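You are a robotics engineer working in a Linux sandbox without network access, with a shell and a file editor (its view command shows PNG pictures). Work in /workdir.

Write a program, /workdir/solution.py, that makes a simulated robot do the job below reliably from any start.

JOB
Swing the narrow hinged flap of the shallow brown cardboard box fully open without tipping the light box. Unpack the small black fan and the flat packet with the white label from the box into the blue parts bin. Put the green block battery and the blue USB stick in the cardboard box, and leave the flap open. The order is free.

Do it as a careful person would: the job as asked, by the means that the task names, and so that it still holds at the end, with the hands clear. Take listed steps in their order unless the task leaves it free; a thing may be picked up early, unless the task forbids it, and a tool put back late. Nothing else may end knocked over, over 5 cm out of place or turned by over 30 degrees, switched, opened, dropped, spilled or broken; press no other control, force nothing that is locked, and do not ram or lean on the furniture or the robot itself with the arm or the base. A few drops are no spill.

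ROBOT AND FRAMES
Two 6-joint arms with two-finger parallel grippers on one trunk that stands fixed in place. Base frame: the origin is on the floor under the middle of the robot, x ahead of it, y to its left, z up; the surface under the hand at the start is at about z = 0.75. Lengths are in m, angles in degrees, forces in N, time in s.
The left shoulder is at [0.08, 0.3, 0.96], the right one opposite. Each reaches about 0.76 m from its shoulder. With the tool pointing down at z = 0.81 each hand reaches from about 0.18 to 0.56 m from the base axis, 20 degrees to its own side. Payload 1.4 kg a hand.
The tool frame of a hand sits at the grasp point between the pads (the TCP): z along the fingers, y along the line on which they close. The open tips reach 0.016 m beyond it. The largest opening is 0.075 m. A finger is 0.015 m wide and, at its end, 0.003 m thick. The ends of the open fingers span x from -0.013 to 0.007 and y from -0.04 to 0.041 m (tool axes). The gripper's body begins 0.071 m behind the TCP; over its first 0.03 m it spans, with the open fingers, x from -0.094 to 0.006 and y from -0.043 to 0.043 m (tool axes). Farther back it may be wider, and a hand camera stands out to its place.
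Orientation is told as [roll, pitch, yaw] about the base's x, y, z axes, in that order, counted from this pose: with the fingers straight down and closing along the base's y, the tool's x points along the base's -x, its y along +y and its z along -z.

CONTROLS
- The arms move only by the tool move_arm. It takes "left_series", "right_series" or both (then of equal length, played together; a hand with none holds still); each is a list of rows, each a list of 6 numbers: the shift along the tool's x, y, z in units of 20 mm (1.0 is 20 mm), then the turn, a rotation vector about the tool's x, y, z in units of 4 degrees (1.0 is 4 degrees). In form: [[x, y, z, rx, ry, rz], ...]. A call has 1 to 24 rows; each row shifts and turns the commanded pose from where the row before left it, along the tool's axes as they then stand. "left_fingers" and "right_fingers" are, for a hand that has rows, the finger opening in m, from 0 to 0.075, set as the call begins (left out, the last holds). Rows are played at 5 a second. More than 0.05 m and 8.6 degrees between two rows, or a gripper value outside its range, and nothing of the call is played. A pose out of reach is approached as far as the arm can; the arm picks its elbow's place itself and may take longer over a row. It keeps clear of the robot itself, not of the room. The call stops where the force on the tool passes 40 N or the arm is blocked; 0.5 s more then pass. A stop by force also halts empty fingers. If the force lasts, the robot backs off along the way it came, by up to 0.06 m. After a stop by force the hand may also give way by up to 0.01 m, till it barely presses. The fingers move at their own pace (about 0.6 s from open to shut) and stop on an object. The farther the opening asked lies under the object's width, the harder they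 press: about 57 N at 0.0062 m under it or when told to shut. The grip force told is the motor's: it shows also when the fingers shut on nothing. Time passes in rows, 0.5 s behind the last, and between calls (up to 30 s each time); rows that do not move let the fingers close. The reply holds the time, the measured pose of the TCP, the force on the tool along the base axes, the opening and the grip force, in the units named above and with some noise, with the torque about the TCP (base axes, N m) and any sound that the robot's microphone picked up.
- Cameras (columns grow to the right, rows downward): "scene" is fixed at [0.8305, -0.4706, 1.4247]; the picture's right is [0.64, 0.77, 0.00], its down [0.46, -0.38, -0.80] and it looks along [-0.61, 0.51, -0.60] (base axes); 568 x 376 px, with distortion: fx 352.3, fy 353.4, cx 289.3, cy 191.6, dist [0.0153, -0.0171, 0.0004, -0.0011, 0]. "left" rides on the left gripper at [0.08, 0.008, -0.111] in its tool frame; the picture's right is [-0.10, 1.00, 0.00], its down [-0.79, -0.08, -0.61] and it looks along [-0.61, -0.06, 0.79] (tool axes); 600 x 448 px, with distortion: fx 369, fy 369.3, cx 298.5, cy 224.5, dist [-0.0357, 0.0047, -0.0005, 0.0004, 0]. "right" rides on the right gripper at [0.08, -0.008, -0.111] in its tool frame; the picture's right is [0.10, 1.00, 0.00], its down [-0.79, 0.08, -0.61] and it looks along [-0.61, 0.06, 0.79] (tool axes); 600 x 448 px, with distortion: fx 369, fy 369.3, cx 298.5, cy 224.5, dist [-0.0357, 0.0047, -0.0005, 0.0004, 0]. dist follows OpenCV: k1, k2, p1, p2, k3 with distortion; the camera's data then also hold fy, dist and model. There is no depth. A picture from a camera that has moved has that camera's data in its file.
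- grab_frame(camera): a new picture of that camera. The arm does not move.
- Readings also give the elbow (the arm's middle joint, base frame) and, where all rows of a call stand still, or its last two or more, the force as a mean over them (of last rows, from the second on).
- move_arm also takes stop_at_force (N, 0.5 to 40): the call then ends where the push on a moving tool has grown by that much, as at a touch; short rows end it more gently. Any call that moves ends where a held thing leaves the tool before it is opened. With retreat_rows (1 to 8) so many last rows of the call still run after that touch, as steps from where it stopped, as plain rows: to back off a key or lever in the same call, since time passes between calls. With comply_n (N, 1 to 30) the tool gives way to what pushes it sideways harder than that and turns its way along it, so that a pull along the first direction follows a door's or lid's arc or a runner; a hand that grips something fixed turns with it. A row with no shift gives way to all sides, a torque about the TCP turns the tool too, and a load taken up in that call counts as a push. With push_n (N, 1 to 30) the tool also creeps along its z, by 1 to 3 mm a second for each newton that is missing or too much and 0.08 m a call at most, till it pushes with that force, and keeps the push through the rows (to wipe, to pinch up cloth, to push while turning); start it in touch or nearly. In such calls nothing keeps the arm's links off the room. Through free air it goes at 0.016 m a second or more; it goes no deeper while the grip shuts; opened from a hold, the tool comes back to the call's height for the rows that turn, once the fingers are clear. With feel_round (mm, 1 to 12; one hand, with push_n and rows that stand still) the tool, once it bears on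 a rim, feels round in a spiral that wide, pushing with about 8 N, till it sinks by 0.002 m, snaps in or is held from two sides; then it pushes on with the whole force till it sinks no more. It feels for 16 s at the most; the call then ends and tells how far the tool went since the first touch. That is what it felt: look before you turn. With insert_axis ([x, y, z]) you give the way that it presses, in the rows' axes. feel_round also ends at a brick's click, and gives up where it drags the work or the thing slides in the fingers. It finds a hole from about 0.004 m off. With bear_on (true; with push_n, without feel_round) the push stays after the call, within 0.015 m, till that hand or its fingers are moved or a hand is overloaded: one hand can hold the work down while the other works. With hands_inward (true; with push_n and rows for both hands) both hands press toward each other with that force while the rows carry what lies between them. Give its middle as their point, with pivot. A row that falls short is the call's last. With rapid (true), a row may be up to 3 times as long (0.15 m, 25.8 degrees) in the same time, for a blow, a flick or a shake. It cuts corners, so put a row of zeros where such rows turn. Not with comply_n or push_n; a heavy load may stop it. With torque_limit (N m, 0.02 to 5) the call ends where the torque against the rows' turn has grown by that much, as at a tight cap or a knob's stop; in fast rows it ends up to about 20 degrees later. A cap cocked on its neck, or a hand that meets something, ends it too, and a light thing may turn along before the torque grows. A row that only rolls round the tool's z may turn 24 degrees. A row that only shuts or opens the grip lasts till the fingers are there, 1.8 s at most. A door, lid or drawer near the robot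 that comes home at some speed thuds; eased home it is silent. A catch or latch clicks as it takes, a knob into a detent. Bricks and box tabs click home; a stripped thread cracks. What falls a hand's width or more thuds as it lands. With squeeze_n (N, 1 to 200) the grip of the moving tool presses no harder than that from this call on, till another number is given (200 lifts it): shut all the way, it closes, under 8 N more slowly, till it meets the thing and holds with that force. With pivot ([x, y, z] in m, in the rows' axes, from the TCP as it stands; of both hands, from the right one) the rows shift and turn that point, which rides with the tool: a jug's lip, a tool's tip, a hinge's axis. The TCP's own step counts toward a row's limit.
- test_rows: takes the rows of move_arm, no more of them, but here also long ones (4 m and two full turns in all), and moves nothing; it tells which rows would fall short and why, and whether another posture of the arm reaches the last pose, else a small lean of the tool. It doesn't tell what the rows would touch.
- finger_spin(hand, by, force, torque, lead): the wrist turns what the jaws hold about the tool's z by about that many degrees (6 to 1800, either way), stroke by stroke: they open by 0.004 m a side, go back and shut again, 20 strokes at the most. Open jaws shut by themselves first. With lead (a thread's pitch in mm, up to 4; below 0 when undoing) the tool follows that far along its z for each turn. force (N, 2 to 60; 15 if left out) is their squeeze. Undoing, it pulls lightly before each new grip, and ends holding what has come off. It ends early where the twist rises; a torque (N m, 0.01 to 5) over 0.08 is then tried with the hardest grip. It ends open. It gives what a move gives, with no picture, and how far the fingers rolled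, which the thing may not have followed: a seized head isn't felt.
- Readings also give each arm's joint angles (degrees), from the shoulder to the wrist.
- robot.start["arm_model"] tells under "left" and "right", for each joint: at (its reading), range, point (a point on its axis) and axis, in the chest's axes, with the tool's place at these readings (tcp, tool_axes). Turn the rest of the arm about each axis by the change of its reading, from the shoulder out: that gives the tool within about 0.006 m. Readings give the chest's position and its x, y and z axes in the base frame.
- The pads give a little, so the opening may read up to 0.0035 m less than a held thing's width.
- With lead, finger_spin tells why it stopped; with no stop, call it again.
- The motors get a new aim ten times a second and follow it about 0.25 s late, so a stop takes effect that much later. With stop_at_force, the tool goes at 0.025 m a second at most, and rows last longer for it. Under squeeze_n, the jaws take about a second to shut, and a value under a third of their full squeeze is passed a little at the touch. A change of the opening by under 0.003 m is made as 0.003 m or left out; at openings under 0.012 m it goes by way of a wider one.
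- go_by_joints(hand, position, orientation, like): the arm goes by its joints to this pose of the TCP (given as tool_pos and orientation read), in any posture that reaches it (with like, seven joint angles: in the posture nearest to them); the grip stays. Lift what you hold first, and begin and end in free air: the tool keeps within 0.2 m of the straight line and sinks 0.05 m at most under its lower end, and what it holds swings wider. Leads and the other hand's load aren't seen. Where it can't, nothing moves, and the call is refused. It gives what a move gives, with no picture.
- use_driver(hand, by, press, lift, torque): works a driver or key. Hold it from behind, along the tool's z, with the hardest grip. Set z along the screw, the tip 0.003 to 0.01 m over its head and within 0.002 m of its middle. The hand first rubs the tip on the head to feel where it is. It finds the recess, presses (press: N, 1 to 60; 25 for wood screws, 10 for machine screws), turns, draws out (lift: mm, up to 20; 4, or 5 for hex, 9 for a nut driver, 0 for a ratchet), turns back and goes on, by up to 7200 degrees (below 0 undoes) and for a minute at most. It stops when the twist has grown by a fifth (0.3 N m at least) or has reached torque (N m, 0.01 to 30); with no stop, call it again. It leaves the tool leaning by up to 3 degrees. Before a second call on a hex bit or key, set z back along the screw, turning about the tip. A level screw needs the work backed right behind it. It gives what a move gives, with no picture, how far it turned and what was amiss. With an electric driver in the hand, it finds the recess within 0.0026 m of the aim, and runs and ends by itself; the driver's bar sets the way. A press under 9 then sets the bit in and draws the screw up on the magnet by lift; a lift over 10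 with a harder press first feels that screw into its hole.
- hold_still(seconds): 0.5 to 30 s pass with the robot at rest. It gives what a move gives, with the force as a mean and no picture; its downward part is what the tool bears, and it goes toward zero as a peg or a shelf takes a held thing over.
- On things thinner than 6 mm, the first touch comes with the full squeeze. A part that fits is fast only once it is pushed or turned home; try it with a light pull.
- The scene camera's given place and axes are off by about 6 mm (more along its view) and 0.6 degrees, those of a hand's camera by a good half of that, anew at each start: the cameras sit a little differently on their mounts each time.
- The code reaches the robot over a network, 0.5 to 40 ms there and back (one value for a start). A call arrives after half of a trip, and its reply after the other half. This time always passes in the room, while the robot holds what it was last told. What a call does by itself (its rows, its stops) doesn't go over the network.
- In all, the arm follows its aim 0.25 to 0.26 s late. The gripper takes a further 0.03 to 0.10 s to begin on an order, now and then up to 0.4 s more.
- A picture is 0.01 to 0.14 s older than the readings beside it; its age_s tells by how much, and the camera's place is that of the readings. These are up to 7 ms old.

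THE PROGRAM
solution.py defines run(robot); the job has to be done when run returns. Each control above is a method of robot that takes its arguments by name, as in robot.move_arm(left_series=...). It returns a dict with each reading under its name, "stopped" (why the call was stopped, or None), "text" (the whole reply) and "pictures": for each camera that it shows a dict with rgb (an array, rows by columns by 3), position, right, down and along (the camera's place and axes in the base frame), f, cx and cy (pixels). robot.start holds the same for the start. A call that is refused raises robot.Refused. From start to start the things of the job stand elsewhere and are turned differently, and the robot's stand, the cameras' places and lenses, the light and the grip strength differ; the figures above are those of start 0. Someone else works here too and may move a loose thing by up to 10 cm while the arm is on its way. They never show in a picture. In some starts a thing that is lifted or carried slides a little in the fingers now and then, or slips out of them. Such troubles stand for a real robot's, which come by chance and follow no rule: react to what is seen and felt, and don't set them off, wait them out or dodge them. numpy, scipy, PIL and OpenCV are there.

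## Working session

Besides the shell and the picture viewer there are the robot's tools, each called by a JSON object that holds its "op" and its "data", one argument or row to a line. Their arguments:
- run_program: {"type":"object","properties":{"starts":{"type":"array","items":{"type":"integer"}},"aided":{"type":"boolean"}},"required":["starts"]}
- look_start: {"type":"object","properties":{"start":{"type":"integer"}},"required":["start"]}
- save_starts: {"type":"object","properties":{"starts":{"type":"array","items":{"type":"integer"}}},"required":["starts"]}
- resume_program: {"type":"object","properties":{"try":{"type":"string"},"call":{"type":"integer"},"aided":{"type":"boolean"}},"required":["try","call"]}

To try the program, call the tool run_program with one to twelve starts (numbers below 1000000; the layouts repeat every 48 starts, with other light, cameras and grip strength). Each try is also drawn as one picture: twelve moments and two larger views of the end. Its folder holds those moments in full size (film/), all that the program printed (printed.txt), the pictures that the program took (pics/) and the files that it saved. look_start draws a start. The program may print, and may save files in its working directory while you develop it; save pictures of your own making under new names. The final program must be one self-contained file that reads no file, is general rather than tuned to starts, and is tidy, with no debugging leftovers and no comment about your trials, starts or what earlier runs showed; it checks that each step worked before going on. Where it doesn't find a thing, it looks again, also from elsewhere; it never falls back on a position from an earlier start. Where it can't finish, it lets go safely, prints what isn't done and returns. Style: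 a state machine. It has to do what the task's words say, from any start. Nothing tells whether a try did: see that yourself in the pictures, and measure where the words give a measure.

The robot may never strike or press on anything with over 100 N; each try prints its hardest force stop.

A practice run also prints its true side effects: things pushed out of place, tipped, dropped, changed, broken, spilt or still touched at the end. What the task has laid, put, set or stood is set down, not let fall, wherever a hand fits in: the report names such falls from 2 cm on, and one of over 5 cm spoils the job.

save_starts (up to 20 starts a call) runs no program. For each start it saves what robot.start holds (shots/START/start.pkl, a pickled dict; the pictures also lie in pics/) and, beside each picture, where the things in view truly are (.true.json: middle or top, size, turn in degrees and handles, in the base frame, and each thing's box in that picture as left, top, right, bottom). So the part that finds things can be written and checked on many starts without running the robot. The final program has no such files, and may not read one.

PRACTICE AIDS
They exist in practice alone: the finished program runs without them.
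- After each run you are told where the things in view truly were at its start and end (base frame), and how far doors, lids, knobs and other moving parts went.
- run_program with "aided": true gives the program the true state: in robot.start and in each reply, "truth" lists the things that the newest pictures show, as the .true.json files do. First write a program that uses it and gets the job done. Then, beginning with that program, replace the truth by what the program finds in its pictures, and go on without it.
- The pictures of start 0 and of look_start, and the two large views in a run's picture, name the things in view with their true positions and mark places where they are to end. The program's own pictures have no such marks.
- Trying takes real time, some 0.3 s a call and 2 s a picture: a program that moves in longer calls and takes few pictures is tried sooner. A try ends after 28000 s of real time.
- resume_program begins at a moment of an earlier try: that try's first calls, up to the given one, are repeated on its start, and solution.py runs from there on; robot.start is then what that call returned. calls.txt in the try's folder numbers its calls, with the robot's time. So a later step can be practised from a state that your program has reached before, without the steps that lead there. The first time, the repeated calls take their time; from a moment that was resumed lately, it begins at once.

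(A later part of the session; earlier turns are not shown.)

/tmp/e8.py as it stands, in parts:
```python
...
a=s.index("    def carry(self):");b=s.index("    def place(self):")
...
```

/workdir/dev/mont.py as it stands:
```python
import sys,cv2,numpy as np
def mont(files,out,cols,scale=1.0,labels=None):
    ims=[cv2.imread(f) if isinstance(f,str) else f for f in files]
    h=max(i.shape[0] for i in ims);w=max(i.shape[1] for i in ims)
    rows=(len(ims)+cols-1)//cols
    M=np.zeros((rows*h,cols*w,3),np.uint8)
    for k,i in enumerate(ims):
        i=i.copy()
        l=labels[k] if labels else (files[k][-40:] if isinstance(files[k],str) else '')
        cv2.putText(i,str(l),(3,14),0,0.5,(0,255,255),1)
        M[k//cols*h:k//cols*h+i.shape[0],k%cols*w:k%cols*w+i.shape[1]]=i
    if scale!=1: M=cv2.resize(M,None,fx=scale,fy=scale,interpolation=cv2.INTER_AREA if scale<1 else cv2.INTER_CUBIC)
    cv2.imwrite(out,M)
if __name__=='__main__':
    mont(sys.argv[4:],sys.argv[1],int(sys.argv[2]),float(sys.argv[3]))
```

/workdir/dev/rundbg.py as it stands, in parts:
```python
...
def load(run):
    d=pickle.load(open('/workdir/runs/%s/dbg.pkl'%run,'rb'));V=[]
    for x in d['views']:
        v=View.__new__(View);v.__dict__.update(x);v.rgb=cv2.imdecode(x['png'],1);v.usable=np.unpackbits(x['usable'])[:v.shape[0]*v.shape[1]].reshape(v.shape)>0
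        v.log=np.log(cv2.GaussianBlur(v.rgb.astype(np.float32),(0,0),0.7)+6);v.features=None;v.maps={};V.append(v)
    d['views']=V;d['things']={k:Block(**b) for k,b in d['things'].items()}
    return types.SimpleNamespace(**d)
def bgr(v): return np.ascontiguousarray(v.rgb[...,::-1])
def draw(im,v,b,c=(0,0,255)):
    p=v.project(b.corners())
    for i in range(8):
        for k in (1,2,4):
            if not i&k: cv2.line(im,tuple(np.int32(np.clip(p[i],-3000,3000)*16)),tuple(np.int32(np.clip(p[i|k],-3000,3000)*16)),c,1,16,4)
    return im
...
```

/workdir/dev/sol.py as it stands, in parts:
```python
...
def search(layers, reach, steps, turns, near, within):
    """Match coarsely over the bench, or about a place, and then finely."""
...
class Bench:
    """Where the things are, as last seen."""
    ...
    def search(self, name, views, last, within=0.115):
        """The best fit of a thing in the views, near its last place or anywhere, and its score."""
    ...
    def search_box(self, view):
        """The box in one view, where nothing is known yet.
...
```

{"op": "run_program", "data": {
  "starts": [54,71,77,99,106,57,60,74],
  "aided": true
}}

```text
start 54: the program ran to its end; ended at 567 s after 201 calls; force stops 0; side effects: none; picture: runs/025_start54/film.png
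truly, at the start (base frame, m): mailer flap middle [0.246, -0.504, 0.784], turned to 190.0 degrees (shut 190.0, open 0.0); spare case fan middle [0.24, -0.476, 0.766], turned -133.0 degrees; blue parts bin middle [0.498, -0.041, 0.812], turned -41.0 degrees; screw packet middle [0.29, -0.438, 0.76], turned -45.0 degrees; block battery middle [0.346, -0.301, 0.774], turned -34.0 degrees; open mailer box top [0.276, -0.453, 0.754], turned -135.0 degrees; usb stick middle [0.375, -0.237, 0.754], turned -51.0 degrees; open desktop computer middle [0.041, -0.605, 0.919], turned 154.0 degrees; usb plug middle [0.185, -0.585, 0.754], turned 160.0 degrees; open mailer box middle [0.276, -0.453, 0.765], turned -133.0 degrees; memory module middle [-0.01, -0.602, 1.001], turned 154.0 degrees; keyboard and mouse receiver middle [0.191, -0.702, 1.039], turned 154.0 degrees; usb lead middle [0.348, -0.543, 0.768]; grey network lead middle [0.333, -0.611, 0.755]; grey network lead middle [0.342, -0.635, 0.756]; grey network lead middle [0.336, -0.669, 0.757]
truly, at the end (base frame, m): mailer flap middle [0.217, -0.553, 0.77], turned to 1.0 degrees (shut 190.0, open 0.0); spare case fan middle [0.454, -0.088, 0.766], turned -130.0 degrees; blue parts bin middle [0.496, -0.043, 0.812], turned -41.0 degrees; screw packet middle [0.496, 0.001, 0.76], turned -131.0 degrees; block battery middle [0.219, -0.429, 0.778], turned -39.0 degrees; open mailer box top [0.267, -0.467, 0.754], turned -130.0 degrees; usb stick middle [0.297, -0.498, 0.758], turned -129.0 degrees; open mailer box middle [0.267, -0.467, 0.765], turned -128.0 degrees; usb lead middle [0.313, -0.584, 0.761]; usb plug middle [0.149, -0.58, 0.757], turned 127.0 degrees; grey network lead middle [0.333, -0.611,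 0.755]; open desktop computer middle [0.042, -0.605, 0.919], turned 153.0 degrees; keyboard and mouse receiver middle [0.191, -0.702, 1.039], turned 153.0 degrees; grey network lead middle [0.342, -0.636, 0.756]; far usb plug middle [0.477, -0.505, 0.754], turned 33.0 degrees; memory module middle [0.474, -0.361, 0.752], turned -43.0 degrees
truly, parts that move: mailer flap turns from 190 (shut) to 0 (open) degrees: 190 at the start, -0 to 190 on the way, 1 at the end; dock erase button slides from 0 (shut) to 2 (open) mm: -0 at the start, -0 to -0 on the way, -0 at the end; dock test button slides from 0 (shut) to 2 (open) mm: -0 at the start, -0 to -0 on the way, -0 at the end; top desk pedestal drawer slides from 0 (shut) to 455 (open) mm: 0 at the start, 0 to 0 on the way, 0 at the end
survey: the box is not to be seen
survey: the box is not to be seen
survey: the box is not to be seen
done

start 71: the program ran to its end; ended at 977 s after 365 calls; force stops 0; side effects: none; picture: runs/025_start71/film.png
truly, at the start (base frame, m): mailer flap middle [0.246, -0.504, 0.784], turned to 190.0 degrees (shut 190.0, open 0.0); spare case fan middle [0.24, -0.476, 0.766], turned -133.0 degrees; blue parts bin middle [0.525, -0.036, 0.812], turned -59.0 degrees; screw packet middle [0.29, -0.438, 0.76], turned -45.0 degrees; block battery middle [0.292, -0.163, 0.774], turned 42.0 degrees; open mailer box top [0.276, -0.453, 0.754], turned -135.0 degrees; usb stick middle [0.414, -0.232, 0.754], turned -139.0 degrees; usb plug middle [0.185, -0.585, 0.754], turned 160.0 degrees; open desktop computer middle [0.041, -0.605, 0.919], turned 154.0 degrees; open mailer box middle [0.276, -0.453, 0.765], turned -133.0 degrees; usb lead middle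 [0.348, -0.543, 0.768]; memory module middle [-0.01, -0.602, 1.001], turned 154.0 degrees; grey network lead middle [0.333, -0.611, 0.755]; grey network lead middle [0.342, -0.635, 0.756]; grey network lead middle [0.336, -0.669, 0.757]; hard drive middle [-0.062, -0.515, 1.009], turned 154.0 degrees
truly, at the end (base frame, m): mailer flap middle [0.213, -0.548, 0.771], turned to 1.5 degrees (shut 190.0, open 0.0); spare case fan middle [0.383, -0.138, 0.762], turned -29.0 degrees; blue parts bin middle [0.599, 0.023, 0.812], turned -59.0 degrees; screw packet middle [0.326, -0.276, 0.756], turned -180.0 degrees; block battery middle [0.307, -0.491, 0.778], turned -35.0 degrees; open mailer box top [0.258, -0.459, 0.754], turned -126.0 degrees; usb stick middle [0.213, -0.43, 0.758], turned 145.0 degrees; open mailer box middle [0.258, -0.459, 0.765], turned -124.0 degrees; usb lead middle [0.312, -0.577, 0.762]; grey network lead middle [0.333, -0.611, 0.755]; usb plug middle [0.147, -0.583, 0.757], turned 131.0 degrees; far usb plug middle [0.478, -0.498, 0.754], turned 29.0 degrees; open desktop computer middle [0.041, -0.605, 0.919], turned 154.0 degrees; memory module middle [0.474, -0.361, 0.752], turned -43.0 degrees; grey network lead middle [0.342, -0.635, 0.756]; grey network lead middle [0.336, -0.669, 0.757]
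truly, parts that move: mailer flap turns from 190 (shut) to 0 (open) degrees: 190 at the start, 1.4 to 190 on the way, 1.5 at the end; dock erase button slides from 0 (shut) to 2 (open) mm: -0 at the start, -0 to -0 on the way, -0 at the end; dock test button slides from 0 (shut) to 2 (open) mm: -0 at the start, -0 to -0 on the way, -0 at the end; dock clone button slides from 0 (shut) to 2 (open) mm: -0 at the start, -0 to -0 on the way, -0 at the end
not done: fan, packet

start 77: the program ran to its end; ended at 159 s after 31 calls; force stops 0; side effects: none; picture: runs/025_start77/film.png
truly, at the start (base frame, m): mailer flap middle [0.246, -0.504, 0.784], turned to 190.0 degrees (shut 190.0, open 0.0); spare case fan middle [0.24, -0.476, 0.766], turned -133.0 degrees; blue parts bin middle [0.518, -0.042, 0.812], turned -119.0 degrees; screw packet middle [0.29, -0.438, 0.76], turned -45.0 degrees; block battery middle [0.297, -0.191, 0.774], turned -153.0 degrees; open mailer box top [0.276, -0.453, 0.754], turned -135.0 degrees; usb stick middle [0.415, -0.289, 0.754], turned 133.0 degrees; usb plug middle [0.185, -0.585, 0.754], turned 160.0 degrees; open desktop computer middle [0.041, -0.605, 0.919], turned 154.0 degrees; open mailer box middle [0.276, -0.453, 0.765], turned -133.0 degrees; usb lead middle [0.348, -0.543, 0.768]; memory module middle [-0.01, -0.602, 1.001], turned 154.0 degrees; grey network lead middle [0.333, -0.611, 0.755]; keyboard and mouse receiver middle [0.191, -0.702, 1.039], turned 154.0 degrees; grey network lead middle [0.342, -0.635, 0.756]; grey network lead middle [0.336, -0.669, 0.757]
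truly, at the end (base frame, m): mailer flap middle [0.246, -0.504, 0.784], turned to 190.0 degrees (shut 190.0, open 0.0); spare case fan middle [0.24, -0.476, 0.766], turned -133.0 degrees; blue parts bin middle [0.518, -0.042, 0.812], turned -119.0 degrees; screw packet middle [0.29, -0.438, 0.76], turned -45.0 degrees; block battery middle [0.297, -0.191, 0.774], turned -153.0 degrees; open mailer box top [0.276, -0.453, 0.754], turned -135.0 degrees; usb stick middle [0.415, -0.289, 0.754], turned 133.0 degrees; open mailer box middle [0.276, -0.453, 0.765], turned -133.0 degrees; memory module middle [0.474, -0.361, 0.752], turned -43.0 degrees; usb lead middle [0.348, -0.543, 0.768]; far usb plug middle [0.526, -0.482, 0.754], turned 15.0 degrees; usb plug middle [0.185, -0.585, 0.754], turned 160.0 degrees; grey network lead middle [0.333, -0.611, 0.755]; hard drive middle [0.608, -0.41, 0.76], turned -135.0 degrees; cross screwdriver middle [0.622, -0.205, 0.765], turned -131.0 degrees; grey network lead middle [0.342, -0.635, 0.756]
truly, parts that move: mailer flap turns from 190 (shut) to 0 (open) degrees: 190 at the start, 190 to 190 on the way, 190 at the end
survey: the box is not to be seen
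survey: the box is not to be seen
survey: the box is not to be seen
survey: the box is not to be seen
survey: the box is not to be seen
not done: flap, fan, packet, battery, stick

start 99: the program ran to its end; ended at 202 s after 42 calls; force stops 0; side effects: computer was pushed out of place; computer is still touched; picture: runs/025_start99/film.png
truly, at the start (base frame, m): mailer flap middle [0.21, -0.469, 0.784], turned to 190.0 degrees (shut 190.0, open 0.0); spare case fan middle [0.204, -0.441, 0.766], turned -133.0 degrees; blue parts bin middle [0.528, -0.005, 0.812], turned -22.0 degrees; screw packet middle [0.255, -0.403, 0.76], turned -45.0 degrees; block battery middle [0.296, -0.154, 0.774], turned 63.0 degrees; open mailer box top [0.24, -0.417, 0.754], turned -135.0 degrees; usb stick middle [0.384, -0.285, 0.754], turned 23.0 degrees; cable tie middle [0.283, -0.684, 0.752], turned -67.0 degrees; monitor power cord middle [0.283, -0.805, 0.764]; grey network lead middle [0.322, -0.686, 0.755]; grey network lead middle [0.3, -0.634, 0.757]; grey network lead middle [0.306, -0.6, 0.756]; grey network lead middle [0.298, -0.576, 0.755]; computer power cord middle [0.407, -0.687, 0.772]; video lead middle [0.028, -0.782, 0.794]; usb plug middle [0.15, -0.549, 0.754], turned 160.0 degrees
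truly, at the end (base frame, m): mailer flap middle [0.21, -0.469, 0.784], turned to 190.0 degrees (shut 190.0, open 0.0); spare case fan middle [0.204, -0.441, 0.766], turned -133.0 degrees; blue parts bin middle [0.528, -0.005, 0.812], turned -22.0 degrees; screw packet middle [0.255, -0.403, 0.76], turned -45.0 degrees; block battery middle [0.296, -0.154, 0.774], turned 63.0 degrees; open mailer box top [0.24, -0.417, 0.754], turned -135.0 degrees; usb stick middle [0.384, -0.285, 0.754], turned 23.0 degrees; usb lead middle [0.313, -0.508, 0.768]; open mailer box middle [0.24, -0.417, 0.765], turned -133.0 degrees; grey network lead middle [0.306, -0.569, 0.756]; open desktop computer middle [0.065, -0.498, 0.918], turned 159.0 degrees; grey network lead middle [0.316, -0.584, 0.759]; grey network lead middle [0.311, -0.622, 0.768]; usb plug middle [0.15, -0.549, 0.754], turned 160.0 degrees; far usb plug middle [0.49, -0.446, 0.754], turned 15.0 degrees; memory module middle [0.439, -0.325, 0.752], turned -43.0 degrees
truly, parts that move: mailer flap turns from 190 (shut) to 0 (open) degrees: 190 at the start, 190 to 190 on the way, 190 at the end; dock erase button slides from 0 (shut) to 2 (open) mm: -0 at the start, -0 to -0 on the way, -0 at the end
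survey: the box is not to be seen
survey: the box is not to be seen
survey: the box is not to be seen
survey: the right hand was held up on its way
survey: the right hand was stopped: stopped in row 22 (right hand): the arm was blocked (upper arm on something outside); the commanded pose is now the measured one
the right hand stays where it is: the right hand was held up on its way
not done: flap, fan, packet, battery, stick

start 106: the program ran to its end; ended at 665 s after 231 calls; force stops 0; side effects: none; picture: runs/025_start106/film.png
truly, at the start (base frame, m): mailer flap middle [0.21, -0.469, 0.784], turned to 190.0 degrees (shut 190.0, open 0.0); spare case fan middle [0.204, -0.441, 0.766], turned -133.0 degrees; blue parts bin middle [0.477, -0.069, 0.812], turned -27.0 degrees; screw packet middle [0.255, -0.403, 0.76], turned -45.0 degrees; block battery middle [0.334, -0.319, 0.774], turned 65.0 degrees; open mailer box top [0.24, -0.417, 0.754], turned -135.0 degrees; cable tie middle [0.283, -0.684, 0.752], turned -67.0 degrees; monitor power cord middle [0.283, -0.805, 0.764]; grey network lead middle [0.322, -0.686, 0.755]; grey network lead middle [0.3, -0.634, 0.757]; grey network lead middle [0.306, -0.6, 0.756]; grey network lead middle [0.298, -0.576, 0.755]; usb plug middle [0.15, -0.549, 0.754], turned 160.0 degrees; computer power cord middle [0.407, -0.687, 0.772]; video lead middle [0.028, -0.782, 0.794]; open desktop computer middle [0.006, -0.569, 0.919], turned 154.0 degrees
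truly, at the end (base frame, m): mailer flap middle [0.195, -0.485, 0.771], turned to 2.0 degrees (shut 190.0, open 0.0); spare case fan middle [0.446, -0.125, 0.766], turned -117.0 degrees; blue parts bin middle [0.477, -0.069, 0.812], turned -27.0 degrees; block battery middle [0.233, -0.37, 0.778], turned -56.0 degrees; open mailer box top [0.269, -0.419, 0.754], turned -148.0 degrees; usb stick middle [0.29, -0.458, 0.758], turned -117.0 degrees; open mailer box middle [0.269, -0.419, 0.765], turned -146.0 degrees; usb lead middle [0.274, -0.542, 0.761]; grey network lead middle [0.297, -0.577, 0.755]; grey network lead middle [0.306, -0.604, 0.758]; far usb plug middle [0.438, -0.472, 0.754], turned 33.0 degrees; usb plug middle [0.109, -0.55, 0.757], turned 147.0 degrees; grey network lead middle [0.3, -0.635, 0.757]; memory module middle [0.439, -0.325, 0.752], turned -43.0 degrees; open desktop computer middle [0.004, -0.57, 0.919], turned 153.0 degrees; grey network lead middle [0.32, -0.686, 0.755]
truly, parts that move: mailer flap turns from 190 (shut) to 0 (open) degrees: 190 at the start, -0 to 190 on the way, 2 at the end; dock erase button slides from 0 (shut) to 2 (open) mm: -0 at the start, -0 to -0 on the way, -0 at the end; dock test button slides from 0 (shut) to 2 (open) mm: -0 at the start, -0 to -0 on the way, -0 at the end; dock clone button slides from 0 (shut) to 2 (open) mm: -0 at the start, -0 to -0 on the way, -0 at the end
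survey: the box is not to be seen
survey: the box is not to be seen
survey: the box is not to be seen
survey: the right hand was stopped: stopped in row 4 (right hand): the arm was blocked; the commanded pose is now the measured one
done

start 57: the program ran to its end; ended at 692 s after 249 calls; force stops 0; side effects: none; picture: runs/025_start57/film.png
truly, at the start (base frame, m): mailer flap middle [0.58, -0.183, 0.784], turned to 190.0 degrees (shut 190.0, open 0.0); spare case fan middle [0.556, -0.167, 0.766], turned -88.0 degrees; blue parts bin middle [0.454, 0.307, 0.812], turned -29.0 degrees; screw packet middle [0.565, -0.105, 0.76], turned 0.0 degrees; block battery middle [0.457, 0.122, 0.774], turned 103.0 degrees; open mailer box top [0.565, -0.125, 0.754], turned -90.0 degrees; usb stick middle [0.516, 0.075, 0.754], turned -129.0 degrees; disc tray middle [0.354, -0.411, 0.844], slid to 0.0 (shut 0.0, open 0.09); open desktop computer middle [0.507, -0.398, 0.919], turned -161.0 degrees; usb plug middle [0.594, -0.283, 0.754], turned -155.0 degrees; ctrl key middle [0.419, -0.521, 0.767], slid to -0.0 (shut 0.0, open 0.003); shift key middle [0.437, -0.533, 0.768], slid to -0.0 (shut 0.0, open 0.003); caps key middle [0.456, -0.53, 0.769], slid to -0.0 (shut 0.0, open 0.003); tab key middle [0.475, -0.529, 0.77], slid to -0.0 (shut 0.0, open 0.003); grave key middle [0.494, -0.527, 0.771], slid to -0.0 (shut 0.0, open 0.003); fn key middle [0.417, -0.545, 0.767], slid to -0.0 (shut 0.0, open 0.003)
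truly, at the end (base frame, m): mailer flap middle [0.588, -0.225, 0.771], turned to 1.6 degrees (shut 190.0, open 0.0); spare case fan middle [0.424, 0.251, 0.766], turned -29.0 degrees; blue parts bin middle [0.454, 0.307, 0.812], turned -28.0 degrees; screw packet middle [0.474, 0.346, 0.76], turned -117.0 degrees; block battery middle [0.51, -0.123, 0.778], turned 93.0 degrees; open mailer box top [0.571, -0.127, 0.754], turned -90.0 degrees; usb stick middle [0.592, -0.15, 0.758], turned -120.0 degrees; hard drive middle [0.37, -0.408, 1.009], turned -161.0 degrees; disc tray middle [0.354, -0.411, 0.844], slid to 0.0 (shut 0.0, open 0.09); open desktop computer middle [0.507, -0.398, 0.919], turned -161.0 degrees; usb plug middle [0.565, -0.309, 0.757], turned 180.0 degrees; ctrl key middle [0.419, -0.521, 0.767], slid to -0.0 (shut 0.0, open 0.003); open mailer box middle [0.571, -0.127, 0.765], turned -88.0 degrees; shift key middle [0.437, -0.533, 0.768], slid to -0.0 (shut 0.0, open 0.003); fn key middle [0.417, -0.545, 0.767], slid to -0.0 (shut 0.0, open 0.003); caps key middle [0.456, -0.53, 0.769], slid to -0.0 (shut 0.0, open 0.003)
truly, parts that move: mailer flap turns from 190 (shut) to 0 (open) degrees: 190 at the start, -0 to 190 on the way, 1.6 at the end; disc tray slides from 0 (shut) to 90 (open) mm: 0 at the start, 0 to 0 on the way, 0 at the end; ctrl key slides from 0 (shut) to 3 (open) mm: -0 at the start, -0 to -0 on the way, -0 at the end; shift key slides from 0 (shut) to 3 (open) mm: -0 at the start, -0 to -0 on the way, -0 at the end; caps key slides from 0 (shut) to 3 (open) mm: -0 at the start, -0 to -0 on the way, -0 at the end; tab key slides from 0 (shut) to 3 (open) mm: -0 at the start, -0 to -0 on the way, -0 at the end; grave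 key slides from 0 (shut) to 3 (open) mm: -0 at the start, -0 to -0 on the way, -0 at the end; fn key slides from 0 (shut) to 3 (open) mm: -0 at the start, -0 to -0 on the way, -0 at the end
survey: the box is not to be seen
fan: the left hand was stopped: stopped in row 14 (left hand): the held thing left the tool; the commanded pose is now the measured one
done

start 60: the program ran to its end; ended at 625 s after 227 calls; force stops 0; side effects: none; picture: runs/025_start60/film.png
truly, at the start (base frame, m): mailer flap middle [0.53, -0.233, 0.784], turned to 190.0 degrees (shut 190.0, open 0.0); spare case fan middle [0.506, -0.217, 0.766], turned -88.0 degrees; blue parts bin middle [0.453, 0.223, 0.812], turned 173.0 degrees; screw packet middle [0.515, -0.155, 0.76], turned 0.0 degrees; block battery middle [0.424, 0.02, 0.774], turned -115.0 degrees; open mailer box top [0.515, -0.175, 0.754], turned -90.0 degrees; usb stick middle [0.515, -0.02, 0.754], turned 78.0 degrees; open desktop computer middle [0.457, -0.448, 0.919], turned -161.0 degrees; usb plug middle [0.544, -0.333, 0.754], turned -155.0 degrees; open mailer box middle [0.515, -0.175, 0.765], turned -88.0 degrees; usb lead middle [0.63, -0.188, 0.768]; ctrl key middle [0.369, -0.571, 0.767], slid to -0.0 (shut 0.0, open 0.003); caps key middle [0.406, -0.58, 0.769], slid to -0.0 (shut 0.0, open 0.003); tab key middle [0.425, -0.579, 0.77], slid to -0.0 (shut 0.0, open 0.003); grey network lead middle [0.668, -0.246, 0.755]; shift key middle [0.387, -0.583, 0.768], slid to -0.0 (shut 0.0, open 0.003)
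truly, at the end (base frame, m): mailer flap middle [0.534, -0.273, 0.77], turned to 0.5 degrees (shut 190.0, open 0.0); spare case fan middle [0.447, 0.162, 0.766], turned 83.0 degrees; blue parts bin middle [0.453, 0.223, 0.812], turned 173.0 degrees; screw packet middle [0.459, 0.27, 0.76], turned 83.0 degrees; block battery middle [0.461, -0.179, 0.778], turned 58.0 degrees; open mailer box top [0.518, -0.175, 0.754], turned -90.0 degrees; usb stick middle [0.565, -0.184, 0.758], turned 61.0 degrees; open desktop computer middle [0.457, -0.448, 0.919], turned -161.0 degrees; open mailer box middle [0.518, -0.175, 0.765], turned -88.0 degrees; ctrl key middle [0.369, -0.571, 0.767], slid to -0.0 (shut 0.0, open 0.003); usb lead middle [0.626, -0.237, 0.762]; shift key middle [0.387, -0.583, 0.768], slid to -0.0 (shut 0.0, open 0.003); caps key middle [0.406, -0.58, 0.769], slid to -0.0 (shut 0.0, open 0.003); tab key middle [0.425, -0.579, 0.77], slid to -0.0 (shut 0.0, open 0.003); fn key middle [0.367, -0.595, 0.767], slid to -0.0 (shut 0.0, open 0.003); letter a key middle [0.403, -0.605, 0.769], slid to -0.0 (shut 0.0, open 0.003)
truly, parts that move: mailer flap turns from 190 (shut) to 0 (open) degrees: 190 at the start, -0 to 190 on the way, 0.5 at the end; ctrl key slides from 0 (shut) to 3 (open) mm: -0 at the start, -0 to -0 on the way, -0 at the end; caps key slides from 0 (shut) to 3 (open) mm: -0 at the start, -0 to -0 on the way, -0 at the end; tab key slides from 0 (shut) to 3 (open) mm: -0 at the start, -0 to -0 on the way, -0 at the end; shift key slides from 0 (shut) to 3 (open) mm: -0 at the start, -0 to -0 on the way, -0 at the end; disc tray slides from 0 (shut) to 90 (open) mm: 0 at the start, 0 to 0 on the way, 0 at the end; dock erase button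 slides from 0 (shut) to 2 (open) mm: -0 at the start, -0 to -0 on the way, -0 at the end; dock test button slides from 0 (shut) to 2 (open) mm: -0 at the start, -0 to -0 on the way, -0 at the end
packet: the left hand was stopped: stopped in row 14 (left hand): the held thing left the tool; the commanded pose is now the measured one
done

start 74: the program ran to its end; ended at 591 s after 198 calls; force stops 0; side effects: none; picture: runs/025_start74/film.png
truly, at the start (base frame, m): mailer flap middle [0.48, -0.183, 0.784], turned to 190.0 degrees (shut 190.0, open 0.0); spare case fan middle [0.456, -0.167, 0.766], turned -88.0 degrees; blue parts bin middle [0.361, 0.231, 0.812], turned 159.0 degrees; screw packet middle [0.465, -0.105, 0.76], turned 0.0 degrees; block battery middle [0.374, 0.035, 0.774], turned -89.0 degrees; open mailer box top [0.465, -0.125, 0.754], turned -90.0 degrees; usb stick middle [0.338, 0.019, 0.754], turned -81.0 degrees; open desktop computer middle [0.407, -0.398, 0.919], turned -161.0 degrees; cross screwdriver middle [0.535, 0.295, 0.765], turned -86.0 degrees; usb plug middle [0.494, -0.283, 0.754], turned -155.0 degrees; ctrl key middle [0.319, -0.521, 0.767], slid to -0.0 (shut 0.0, open 0.003); caps key middle [0.356, -0.53, 0.769], slid to -0.0 (shut 0.0, open 0.003); shift key middle [0.337, -0.533, 0.768], slid to -0.0 (shut 0.0, open 0.003); tab key middle [0.375, -0.529, 0.77], slid to -0.0 (shut 0.0, open 0.003); open mailer box middle [0.465, -0.125, 0.765], turned -88.0 degrees; fn key middle [0.317, -0.545, 0.767], slid to -0.0 (shut 0.0, open 0.003)
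truly, at the end (base frame, m): mailer flap middle [0.481, -0.222, 0.77], turned to 0.2 degrees (shut 190.0, open 0.0); spare case fan middle [0.337, 0.169, 0.766], turned -113.0 degrees; blue parts bin middle [0.361, 0.231, 0.812], turned 159.0 degrees; screw packet middle [0.378, 0.27, 0.76], turned 67.0 degrees; block battery middle [0.51, -0.122, 0.778], turned -178.0 degrees; open mailer box top [0.465, -0.125, 0.754], turned -90.0 degrees; usb stick middle [0.435, -0.149, 0.758], turned -119.0 degrees; open desktop computer middle [0.407, -0.398, 0.919], turned -161.0 degrees; disc tray middle [0.254, -0.411, 0.844], slid to 0.0 (shut 0.0, open 0.09); open mailer box middle [0.465, -0.125, 0.765], turned -88.0 degrees; keyboard and mouse receiver middle [0.581, -0.361, 1.039], turned -161.0 degrees; usb lead middle [0.575, -0.187, 0.762]; ctrl key middle [0.319, -0.521, 0.767], slid to -0.0 (shut 0.0, open 0.003); caps key middle [0.356, -0.53, 0.769], slid to -0.0 (shut 0.0, open 0.003); shift key middle [0.337, -0.533, 0.768], slid to -0.0 (shut 0.0, open 0.003); tab key middle [0.375, -0.529, 0.77], slid to -0.0 (shut 0.0, open 0.003)
truly, parts that move: mailer flap turns from 190 (shut) to 0 (open) degrees: 190 at the start, 0 to 190 on the way, 0.2 at the end; ctrl key slides from 0 (shut) to 3 (open) mm: -0 at the start, -0 to -0 on the way, -0 at the end; caps key slides from 0 (shut) to 3 (open) mm: -0 at the start, -0 to -0 on the way, -0 at the end; shift key slides from 0 (shut) to 3 (open) mm: -0 at the start, -0 to -0 on the way, -0 at the end; tab key slides from 0 (shut) to 3 (open) mm: -0 at the start, -0 to -0 on the way, -0 at the end; fn key slides from 0 (shut) to 3 (open) mm: -0 at the start, -0 to -0 on the way, -0 at the end; esc key slides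 from 0 (shut) to 3 (open) mm: -0 at the start, -0 to -0 on the way, -0 at the end; dock clone button slides from 0 (shut) to 2 (open) mm: -0 at the start, -0 to -0 on the way, -0 at the end
done
```

```bash
cd /workdir; for s in 54 77 99 106 57 71 60 74; do echo == $s; grep "first box" runs/025_start$s/log.txt | grep -v scene | cut -c14-90 | head -8; grep -m1 "first box scene" runs/025_start$s/log.txt | cut -c10-90; done
```

```text
== 54
first box right 0.24 [234 -486 765] yaw -55 [-42 -33 0]
first box left 0.29 [274 -496 765] yaw -39 [-2 -43 0]
  first box right 0.27 [235 -481 765] yaw -54 [-41 -28 0]
  first box left 0.24 [544 -524 765] yaw 31 [268 -71 0]
  first box right 0.26 [236 -481 765] yaw -54 [-40 -28 0]
  first box left 0.30 [268 -480 765] yaw -38 [-8 -27 0]
  first box right 0.28 [272 -422 765] yaw 42 [-4 31 0]
  first box left 0.34 [265 -484 765] yaw -38 [-11 -31 0]
2   first box scene 0.72 [283 -456 765] yaw -43 [7 -3 0]
== 77
first box right 0.27 [251 -436 765] yaw 50 [-25 17 0]
 first box left 0.24 [329 -402 765] yaw 130 [53 51 0]
  first box right 0.29 [182 -548 765] yaw 134 [-94 -95 0]
  first box left 0.20 [251 -410 765] yaw 45 [-25 43 0]
  first box right 0.29 [183 -548 765] yaw 134 [-93 -95 0]
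  first box left 0.24 [315 -397 765] yaw 131 [39 56 0]
  first box right 0.29 [182 -548 765] yaw 134 [-94 -95 0]
  first box left 0.23 [305 -420 765] yaw -54 [29 33 0]
2   first box scene 0.58 [300 -439 765] yaw -43 [24 14 0]
== 99
first box right 0.14 [366 -529 765] yaw 49 
first box left 0.29 [295 -493 765] yaw 129 
  first box right 0.14 [284 -569 765] yaw -136 
  first box left 0.27 [587 -459 765] yaw -46 
  first box right 0.15 [293 -559 765] yaw -136 
  first box left 0.29 [293 -481 765] yaw 129 
  first box right 0.15 [292 -560 765] yaw -136 
  first box left 0.33 [294 -490 765] yaw 129 
2   first box scene 0.44 [217 -427 765] yaw -45 
== 106
first box right 0.12 [261 -446 765] yaw -135 
 first box left 0.27 [276 -522 765] yaw -44 
  first box right 0.18 [346 -583 765] yaw 47 
  first box left 0.23 [604 -422 765] yaw -42 
  first box right 0.16 [308 -573 765] yaw -138 
  first box left 0.28 [313 -466 765] yaw 132 
  first box right 0.16 [303 -578 765] yaw -138 
  first box left 0.32 [317 -477 765] yaw 133 
2   first box scene 0.42 [236 -404 765] yaw -44 
== 57
first box right 0.27 [562 -124 765] yaw 3 
first box left 0.29 [545 -176 765] yaw 94 
  first box right 0.37 [564 -125 765] yaw 3 
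  first box left 0.31 [549 -110 765] yaw 94 
2   first box scene 0.72 [556 -127 765] yaw 3 
== 71
first box right 0.32 [267 -459 765] yaw -39 [-9 -6 0]
 first box left 0.29 [275 -423 765] yaw -42 [-1 30 0]
2   first box scene 0.44 [269 -470 765] yaw -44 [-7 -17 0]
== 60
first box right 0.34 [513 -190 765] yaw 1 [-2 -15 0]
first box left 0.33 [496 -170 765] yaw 94 [-19 5 0]
2   first box scene 0.65 [514 -173 765] yaw 2 [-1 2 0]
== 74
first box right 0.19 [393 -407 765] yaw 20 [-72 -282 0]
first box left 0.50 [467 -137 765] yaw 2 [2 -12 0]
2   first box scene 0.70 [456 -126 765] yaw 2 [-9 -1 0]
```

```bash
cd /workdir && grep -v "play\|view " runs/025_start71/log.txt | sed -n 8,200p | cut -c1-130
```

```text
  19/104 #6   see bin [0] 0.84 [525 -47 812] yaw 30 [235 148 125] err [0 -11 0] 
  46/131 #10   see bin [3] 0.84 [525 -47 812] yaw 30 [235 148 125] err [0 -11 0] moved [0 0]
  46/136 #10   see battery [3] 0.81 [288 -175 772] yaw 45 [26 18 45] err [-4 -12 -2] 
  46/139 #10   see stick [3] 0.26 [190 -398 758] yaw 44 [44 18 9] err [-224 -166 4] 
  46/139 #10 CALIBRATE survey
 128/286 #47   see bin [4, 5, 6] 0.87 [524 -41 812] yaw 30 [235 148 125] err [-75 -64 0] moved [-2 5]
 128/291 #47   see packet [4, 5, 6] 0.89 [284 -438 760] yaw 135 [55 45 12] err [-6 0 0] 
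 128/296 #47   see battery [4, 5, 6] 0.82 [290 -165 772] yaw 42 [26 18 45] err [-2 -2 -2] moved [1 10]
 128/307 #47   see stick [4, 5, 6] 0.75 [415 -230 754] yaw 41 [44 18 9] err [1 2 0] 
 128/309 #47   cal left [-0.7 0.0 0.6 -1.7 -0.2 -0.7] [-0.9 2.4 0.8] mount [-2.4 2.3 -0.2]
 128/309 #47   cal right [-0.7 1.0 -0.4 1.2 1.3 1.7] [0.9 -2.0 1.3] mount [-1.9 5.6 6.7]
 128/309 #47   box [269 -452 765] -43.2 cpu 26.4
 128/309 #47 OPEN_FLAP flap
 154/337 #49   see box [20] 0.39 [266 -451 765] yaw -45 [210 155 30] err [-10 2 0] moved [-3 1]
 154/337 #49   see packet [20] 0.86 [283 -439 760] yaw 133 [55 45 12] err [-7 -1 0] moved [-2 -2]
 154/338 #49 SHIFT_BOX flap
 160/348 #52   see box [21] 0.25 [264 -445 765] yaw -44 [210 155 30] err [-12 8 0] moved [-2 6]
 178/374 #60 OPEN_FLAP flap
 181/378 #62   see box [22] 0.44 [247 -458 765] yaw -36 [210 155 30] err [-11 -0 0] moved [-4 -2]
 181/379 #62   see packet [22] 0.88 [263 -442 760] yaw 143 [55 45 12] err [-7 -1 0] moved [-3 -1]
 189/394 #66   see box [23, 24] 0.33 [252 -460 765] yaw -35 [210 155 30] err [-6 -2 0] moved [5 -2]
 208/426 #73 CHECK_FLAP flap
 211/431 #75   see box [25] 0.41 [248 -457 765] yaw -36 [210 155 30] err [-10 2 0] moved [1 1]
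 216/439 #77   fits dir  82 1111  1    79981  1  78822 1211111 1 79
 216/439 #77   fits dir  52 34342117132 34   22111 1111   122  1244
 216/440 #77   see fan [25, 26] 0.74 [220 -487 766] yaw 145 [60 60 25] err [-7 0 0] moved [2 1]
 216/440 #77   see packet [25, 26] 0.92 [263 -442 760] yaw 143 [55 45 12] err [-7 0 0] moved [-1 0]
 216/440 #77   flap 198
 216/440 #77 APPROACH fan
 216/440 #77 PLAN fan
 216/442 #77   plan right -> bin cost 1.0 lean 0 roll -96 open 75 cpu 1.7
 228/454 #81   see battery [27] 0.78 [290 -164 772] yaw 42 [26 18 45] err [-2 -1 -2] moved [0 1]
 228/455 #81   see bin [27] 0.51 [600 23 812] yaw 30 [235 148 125] err [1 -0 0] moved [76 64]
 228/455 #81   stay bin [27] 0.36 [526 -32 812] yaw 39 [235 148 125] err [-73 -55 0] moved [2 9]
 228/456 #81   see box [27] 0.20 [300 -488 765] yaw -35 [210 155 30] err [42 -29 0] moved [52 -31]
 228/457 #81   stay box [27] 0.20 [249 -452 765] yaw -31 [210 155 30] err [-9 7 0] moved [1 5]
 228/458 #81   see packet [27] 0.58 [267 -441 760] yaw 144 [55 45 12] err [-3 1 0] moved [4 1]
 228/458 #81   see stick [27] 0.64 [415 -228 754] yaw 41 [44 18 9] err [1 4 0] moved [-1 2]
 228/464 #82   see fan [28] 0.80 [222 -487 766] yaw 147 [60 60 25] err [-5 0 0] moved [3 0]
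 236/473 #84   see fan [29] 0.80 [222 -487 766] yaw 55 [60 60 25] err [-5 0 0] moved [-0 0]
 236/474 #84 PICK fan
 248/486 #88 CARRY fan
 252/493 #90   see battery [30] 0.31 [290 -165 772] yaw 54 [26 18 45] err [-2 -2 -2] moved [1 -0]
 252/494 #90   see bin [30] 0.55 [600 23 812] yaw 30 [235 148 125] err [1 0 0] moved [0 0]
 252/495 #90   see box [30] 0.11 [330 -443 765] yaw -50 [210 155 30] err [72 16 0] moved [82 14]
 252/496 #90   stay box [30] 0.00 [248 -457 765] yaw -54 [210 155 30] err [-10 2 0] moved [-0 0]
 252/496 #90   see packet [30] 0.12 [349 -471 760] yaw 64 [55 45 12] err [79 -29 0] moved [86 -30]
 252/496 #90   stay packet [30] -0.00 [263 -442 760] yaw -8 [55 45 12] err [-7 0 0] moved [-0 -0]
 252/497 #90   see stick [30] 0.33 [417 -230 754] yaw 55 [44 18 9] err [3 2 0] moved [2 0]
 252/501 #91   release cost 8.0 [360 -140 762]
 252/501 #91 PLACE fan
 267/516 #98   see fan [32] 0.89 [359 -141 762] yaw 180 [60 60 25] err [-4 -1 0] moved [-1 -1]
 267/516 #98 APPROACH fan
 267/516 #98 PLAN fan
 267/520 #98   plan left -> None cost 2.6 lean 20 roll -55 open 75 cpu 4.3
 282/533 #102   see battery [33] 0.56 [285 -172 759] yaw 57 [45 26 18] err [-7 -9 -15] moved [-4 -7]
 282/535 #102   stay battery [33] 0.56 [285 -172 759] yaw 57 [45 26 18] err [-7 -9 -15] moved [-4 -7]
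 282/535 #102   see bin [33] 0.55 [600 23 812] yaw 30 [235 148 125] err [1 0 0] moved [0 0]
 282/536 #102   see box [33] 0.13 [324 -448 765] yaw -49 [210 155 30] err [66 11 0] moved [76 9]
 282/537 #102   stay box [33] 0.08 [248 -457 765] yaw -39 [210 155 30] err [-10 2 0] moved [-0 0]
 282/538 #102   see packet [33] 0.20 [351 -468 760] yaw 57 [55 45 12] err [81 -26 0] moved [88 -27]
 282/538 #102   stay packet [33] -0.00 [263 -442 760] yaw -8 [55 45 12] err [-7 0 0] moved [-0 -0]
 282/538 #102   see stick [33] 0.66 [414 -228 754] yaw 41 [44 18 9] err [0 4 0] moved [-1 2]
 282/544 #103   see fan [34] 0.89 [364 -144 762] yaw 180 [60 60 25] err [1 -4 0] moved [5 -2]
 290/551 #105   see fan [35] 0.90 [365 -143 762] yaw 0 [60 60 25] err [2 -3 0] moved [2 1]
 290/552 #105 PICK fan
 301/563 #109 CARRY fan
 304/569 #111   see battery [36] 0.13 [341 -139 759] yaw 104 [45 26 18] err [49 24 -15] moved [56 34]
 304/570 #111   stay battery [36] -0.00 [285 -172 759] yaw -10 [45 26 18] err [-7 -9 -15] moved [0 0]
 304/571 #111   see bin [36] 0.55 [600 23 812] yaw 30 [235 148 125] err [1 0 0] moved [0 0]
 304/573 #111   see box [36] 0.12 [328 -444 765] yaw -50 [210 155 30] err [70 15 0] moved [80 13]
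 304/574 #111   stay box [36] 0.09 [248 -457 765] yaw -39 [210 155 30] err [-10 2 0] moved [-0 0]
 304/575 #111   see packet [36] 0.13 [350 -469 760] yaw 56 [55 45 12] err [80 -27 0] moved [87 -27]
 304/575 #111   stay packet [36] -0.00 [263 -442 760] yaw -8 [55 45 12] err [-7 0 0] moved [-0 -0]
 304/576 #111   see stick [36] 0.67 [414 -229 754] yaw 41 [44 18 9] err [0 3 0] moved [-1 1]
 304/582 #112   release cost 1.3 [380 -140 762]
 304/582 #112 PLACE fan
 323/599 #120   see fan [38] 0.89 [383 -139 762] yaw 30 [60 60 25] err [2 -4 0] moved [3 1]
 323/599 #120 APPROACH fan
 323/599 #120 PLAN fan
 323/605 #120   plan left -> None cost 2.0 lean 11 roll 89 open 75 cpu 4.1
 334/615 #123   see battery [39] 0.60 [285 -172 759] yaw 57 [45 26 18] err [-7 -9 -15] moved [-0 0]
 334/616 #123   see bin [39] 0.54 [600 23 812] yaw 30 [235 148 125] err [1 0 0] moved [0 0]
 334/617 #123   see box [39] 0.12 [329 -444 765] yaw -49 [210 155 30] err [71 15 0] moved [81 13]
 334/618 #123   stay box [39] 0.08 [252 -455 765] yaw -37 [210 155 30] err [-6 4 0] moved [4 2]
 334/619 #123   see packet [39] 0.14 [350 -469 760] yaw 57 [55 45 12] err [80 -27 0] moved [87 -28]
 334/619 #123   stay packet [39] -0.00 [263 -442 760] yaw -8 [55 45 12] err [-7 0 0] moved [-0 -0]
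 334/620 #123   see stick [39] 0.57 [416 -227 754] yaw 41 [44 18 9] err [2 5 0] moved [0 3]
 334/628 #124   see fan [40] 0.90 [380 -141 762] yaw 30 [60 60 25] err [-1 -6 0] moved [-2 -1]
 343/640 #126   see fan [41] 0.87 [382 -139 762] yaw 30 [60 60 25] err [1 -4 0] moved [2 2]
 343/641 #126 PICK fan
 354/654 #130 CARRY fan
 367/673 #133   see battery [42] 0.20 [335 -108 759] yaw 54 [45 26 18] err [43 55 -15] moved [50 65]
 367/673 #133   stay battery [42] 0.16 [286 -173 759] yaw 52 [45 26 18] err [-6 -10 -15] moved [1 -1]
 367/673 #133   see bin [42] 0.51 [600 23 812] yaw 30 [235 148 125] err [1 0 0] moved [0 0]
 367/674 #133   see box [42] 0.13 [326 -446 765] yaw -49 [210 155 30] err [68 13 0] moved [78 11]
 367/675 #133   stay box [42] 0.04 [253 -456 765] yaw -36 [210 155 30] err [-5 3 0] moved [5 1]
 367/675 #133   see packet [42] 0.14 [349 -462 760] yaw 146 [55 45 12] err [79 -20 0] moved [86 -20]
 367/675 #133   stay packet [42] -0.00 [263 -442 760] yaw -8 [55 45 12] err [-7 0 0] moved [-0 -0]
 367/676 #133   see stick [42] 0.22 [486 -231 754] yaw 121 [44 18 9] err [72 1 0] moved [70 -1]
 367/676 #133   stay stick [42] 0.15 [425 -233 754] yaw 67 [44 18 9] err [11 -1 0] moved [9 -3]
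 367/681 #134   release cost 1.2 [380 -140 762]
 367/681 #134 PLACE fan
 386/702 #142   see fan [44] 0.90 [380 -139 762] yaw 61 [60 60 25] err [-1 -3 0] moved [0 1]
 386/702 #142 APPROACH fan
 386/702 #142 PLAN fan
 386/705 #142 DRAG fan
 418/738 #151 FIND fan fan
 421/745 #153   see fan [45] 0.88 [377 -137 762] yaw 61 [60 60 25] err [-4 -1 0] moved [-3 2]
 421/745 #153 APPROACH fan
 421/745 #153 PLAN fan
 421/750 #153 DRAG fan
 446/774 #161 FIND fan fan
 448/778 #163   see fan [46] 0.89 [376 -138 762] yaw 60 [60 60 25] err [-5 -2 0] moved [-1 -1]
 448/778 #163 APPROACH fan
 448/778 #163 PLAN fan
 448/782 #163 DRAG fan
 472/801 #171 FIND fan fan
 476/807 #173   see fan [47] 0.90 [378 -139 762] yaw 61 [60 60 25] err [-4 -1 0] moved [2 -1]
 476/807 #173 APPROACH fan
 476/807 #173 PLAN fan
 476/815 #173 DRAG fan
 501/837 #181 FIND fan fan
 504/844 #183   see fan [48] 0.90 [377 -139 762] yaw 60 [60 60 25] err [-5 -1 0] moved [-1 -0]
 504/844 #183 APPROACH fan
 504/844 #183 PLAN fan
 504/849 #183 DRAG fan
 530/872 #191 FIND fan fan
 532/877 #193   see fan [49] 0.88 [378 -140 762] yaw 60 [60 60 25] err [-5 -2 0] moved [1 -0]
 532/877 #193 APPROACH fan
 532/877 #193 APPROACH packet
 532/877 #193 PLAN packet
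 532/884 #193   plan right -> None cost 2.4 lean 0 roll 81 open 75 cpu 6.0
 545/896 #196   see battery [50] 0.80 [284 -174 763] yaw 51 [45 18 26] err [-8 -11 -11] moved [-1 -2]
 545/897 #196   see bin [50] 0.54 [600 23 812] yaw 30 [235 148 125] err [1 0 0] moved [0 0]
 545/898 #196   see box [50] 0.21 [272 -414 765] yaw -34 [210 155 30] err [14 45 0] moved [24 43]
 545/899 #196   stay box [50] 0.19 [249 -452 765] yaw -31 [210 155 30] err [-9 7 0] moved [1 5]
 545/900 #196   see fan [50] 0.78 [380 -139 762] yaw 57 [60 60 25] err [-3 -1 0] moved [2 1]
 545/900 #196   see stick [50] 0.64 [414 -228 754] yaw 41 [44 18 9] err [0 4 0] moved [-1 2]
 545/906 #197   see packet [51] 0.96 [265 -442 760] yaw 143 [55 45 12] err [-5 -0 0] moved [2 -1]
 553/913 #199   see packet [52] 0.93 [266 -440 760] yaw 144 [55 45 12] err [-4 2 0] moved [1 2]
 553/915 #199 PICK packet
 564/929 #203 CARRY packet
 573/942 #206   see battery [53] 0.80 [283 -175 763] yaw 51 [45 18 26] err [-9 -12 -11] moved [-2 -2]
 573/942 #206   see bin [53] 0.54 [600 23 812] yaw 30 [235 148 125] err [1 0 0] moved [0 0]
 573/943 #206   see box [53] 0.14 [278 -417 765] yaw -34 [210 155 30] err [20 42 0] moved [30 40]
 573/944 #206   stay box [53] 0.08 [246 -460 765] yaw -38 [210 155 30] err [-12 -1 0] moved [-2 -3]
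 573/946 #206   see fan [53] 0.79 [380 -139 762] yaw 59 [60 60 25] err [-3 -1 0] moved [2 1]
 573/946 #206   see stick [53] 0.66 [415 -227 754] yaw 39 [44 18 9] err [1 5 0] moved [-0 3]
 573/951 #207   release cost 18.0 [240 -260 756]
 573/951 #207 PLACE packet
 589/967 #214   see packet [55] 0.97 [241 -257 756] yaw 0 [55 45 12] err [-5 -0 0] moved [1 3]
 589/967 #214 APPROACH packet
 589/967 #214 PLAN packet
 589/972 #214   plan left -> None cost 11.8 lean 40 roll 17 open 75 cpu 4.9
 610/1001 #218   see battery [56] 0.30 [285 -171 759] yaw 59 [45 26 18] err [-7 -8 -15] moved [-0 1]
 610/1002 #218   see bin [56] 0.54 [600 23 812] yaw 30 [235 148 125] err [1 0 0] moved [0 0]
 610/1002 #218   see box [56] 0.13 [322 -450 765] yaw -48 [210 155 30] err [64 9 0] moved [74 7]
 610/1003 #218   stay box [56] 0.09 [247 -459 765] yaw -38 [210 155 30] err [-11 -0 0] moved [-1 -2]
 610/1004 #218   see fan [56] 0.79 [380 -139 762] yaw 59 [60 60 25] err [-3 -1 0] moved [2 1]
 610/1005 #218   see stick [56] 0.66 [414 -228 754] yaw 41 [44 18 9] err [0 4 0] moved [-1 2]
 610/1010 #219   see packet [57] 0.87 [241 -262 756] yaw 0 [55 45 12] err [-5 -5 0] moved [0 -5]
 617/1016 #221   see packet [58] 0.81 [242 -264 756] yaw 0 [55 45 12] err [-4 -7 0] moved [0 -3]
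 617/1017 #221 PICK packet
 629/1032 #226 CARRY packet
 631/1037 #228   see battery [59] 0.23 [367 -124 759] yaw 60 [45 26 18] err [75 39 -15] moved [82 49]
 631/1037 #228   stay battery [59] 0.16 [284 -171 759] yaw 30 [45 26 18] err [-8 -8 -15] moved [-1 1]
 631/1038 #228   see bin [59] 0.54 [600 23 812] yaw 30 [235 148 125] err [1 0 0] moved [0 0]
 631/1039 #228   see box [59] 0.13 [322 -450 765] yaw -48 [210 155 30] err [64 9 0] moved [74 7]
 631/1040 #228   stay box [59] 0.08 [248 -457 765] yaw -39 [210 155 30] err [-10 2 0] moved [-0 0]
 631/1041 #228   see fan [59] 0.46 [381 -137 762] yaw 59 [60 60 25] err [-2 1 0] moved [3 2]
 631/1041 #228   see stick [59] 0.67 [414 -228 754] yaw 41 [44 18 9] err [0 4 0] moved [-1 2]
 631/1049 #229   release cost 1.4 [320 -280 756]
 631/1049 #229 PLACE packet
 649/1066 #236   see packet [61] 0.88 [321 -279 756] yaw 0 [55 45 12] err [-3 -6 0] moved [1 1]
 649/1066 #236 APPROACH packet
 651/1068 #237 PLAN packet
 651/1073 #237   plan left -> None cost 10.1 lean 40 roll 23 open 75 cpu 5.1
 659/1081 #240   see battery [62] 0.22 [286 -173 759] yaw 47 [45 26 18] err [-6 -10 -15] moved [1 -0]
 659/1081 #240   see bin [62] 0.54 [600 23 812] yaw 30 [235 148 125] err [1 0 0] moved [0 0]
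 659/1082 #240   see box [62] 0.13 [322 -450 765] yaw -48 [210 155 30] err [64 9 0] moved [74 7]
 659/1082 #240   stay box [62] 0.08 [248 -457 765] yaw -39 [210 155 30] err [-10 2 0] moved [-0 0]
 659/1083 #240   see fan [62] 0.61 [380 -138 762] yaw 60 [60 60 25] err [-3 0 0] moved [2 2]
 659/1084 #240   see stick [62] 0.67 [414 -228 754] yaw 41 [44 18 9] err [0 4 0] moved [-1 2]
 659/1088 #241   see packet [63] 0.90 [323 -278 756] yaw 0 [55 45 12] err [-1 -5 0] moved [1 1]
 666/1093 #243   see packet [64] 0.82 [320 -282 756] yaw 0 [55 45 12] err [-4 -9 0] moved [-3 -4]
 666/1094 #243 PICK packet
 678/1107 #248 CARRY packet
 678/1109 #249   see battery [65] 0.23 [367 -124 759] yaw 60 [45 26 18] err [75 39 -15] moved [82 49]
 678/1110 #249   stay battery [65] 0.17 [285 -172 759] yaw 35 [45 26 18] err [-7 -9 -15] moved [0 0]
 678/1110 #249   see bin [65] 0.54 [600 23 812] yaw 30 [235 148 125] err [1 0 0] moved [0 0]
 678/1111 #249   see box [65] 0.13 [322 -450 765] yaw -48 [210 155 30] err [64 9 0] moved [74 7]
 678/1112 #249   stay box [65] 0.08 [248 -457 765] yaw -39 [210 155 30] err [-10 2 0] moved [-0 0]
```

```bash
cd /workdir && export OMP_NUM_THREADS=1 && cat > /tmp/t.py <<'E'
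import sys;sys.path.insert(0,'/workdir/dev')
from rundbg import *
im=[]
for r in (77,99,57):
    d=load('025_start%d'%r)
    for k in (1,2):
        v=d.views[k];B=Bench();p,ps=B.search('packet',[v],None);b,sc=B.search_box(v);print(r,v.camera,'packet %.2f'%ps,p.centre.round(3),'box %.2f'%sc)
        im.append(draw(draw(bgr(v),v,b),v,p,(0,255,0)))
mont(im[::2]+im[1::2],'/workdir/v/a.png',3,1,list(range(6)))
E
python /tmp/t.py
```

```text
77 right packet 0.24 [ 0.234 -0.452  0.756] box 0.27
77 left packet 0.32 [ 0.304 -0.405  0.756] box 0.24
99 right packet 0.30 [ 0.269 -0.639  0.756] box 0.14
99 left packet 0.48 [ 0.381 -0.346  0.756] box 0.29
57 right packet 0.26 [ 0.454 -0.388  0.756] box 0.27
57 left packet 0.31 [ 0.149 -0.64   0.756] box 0.29
```

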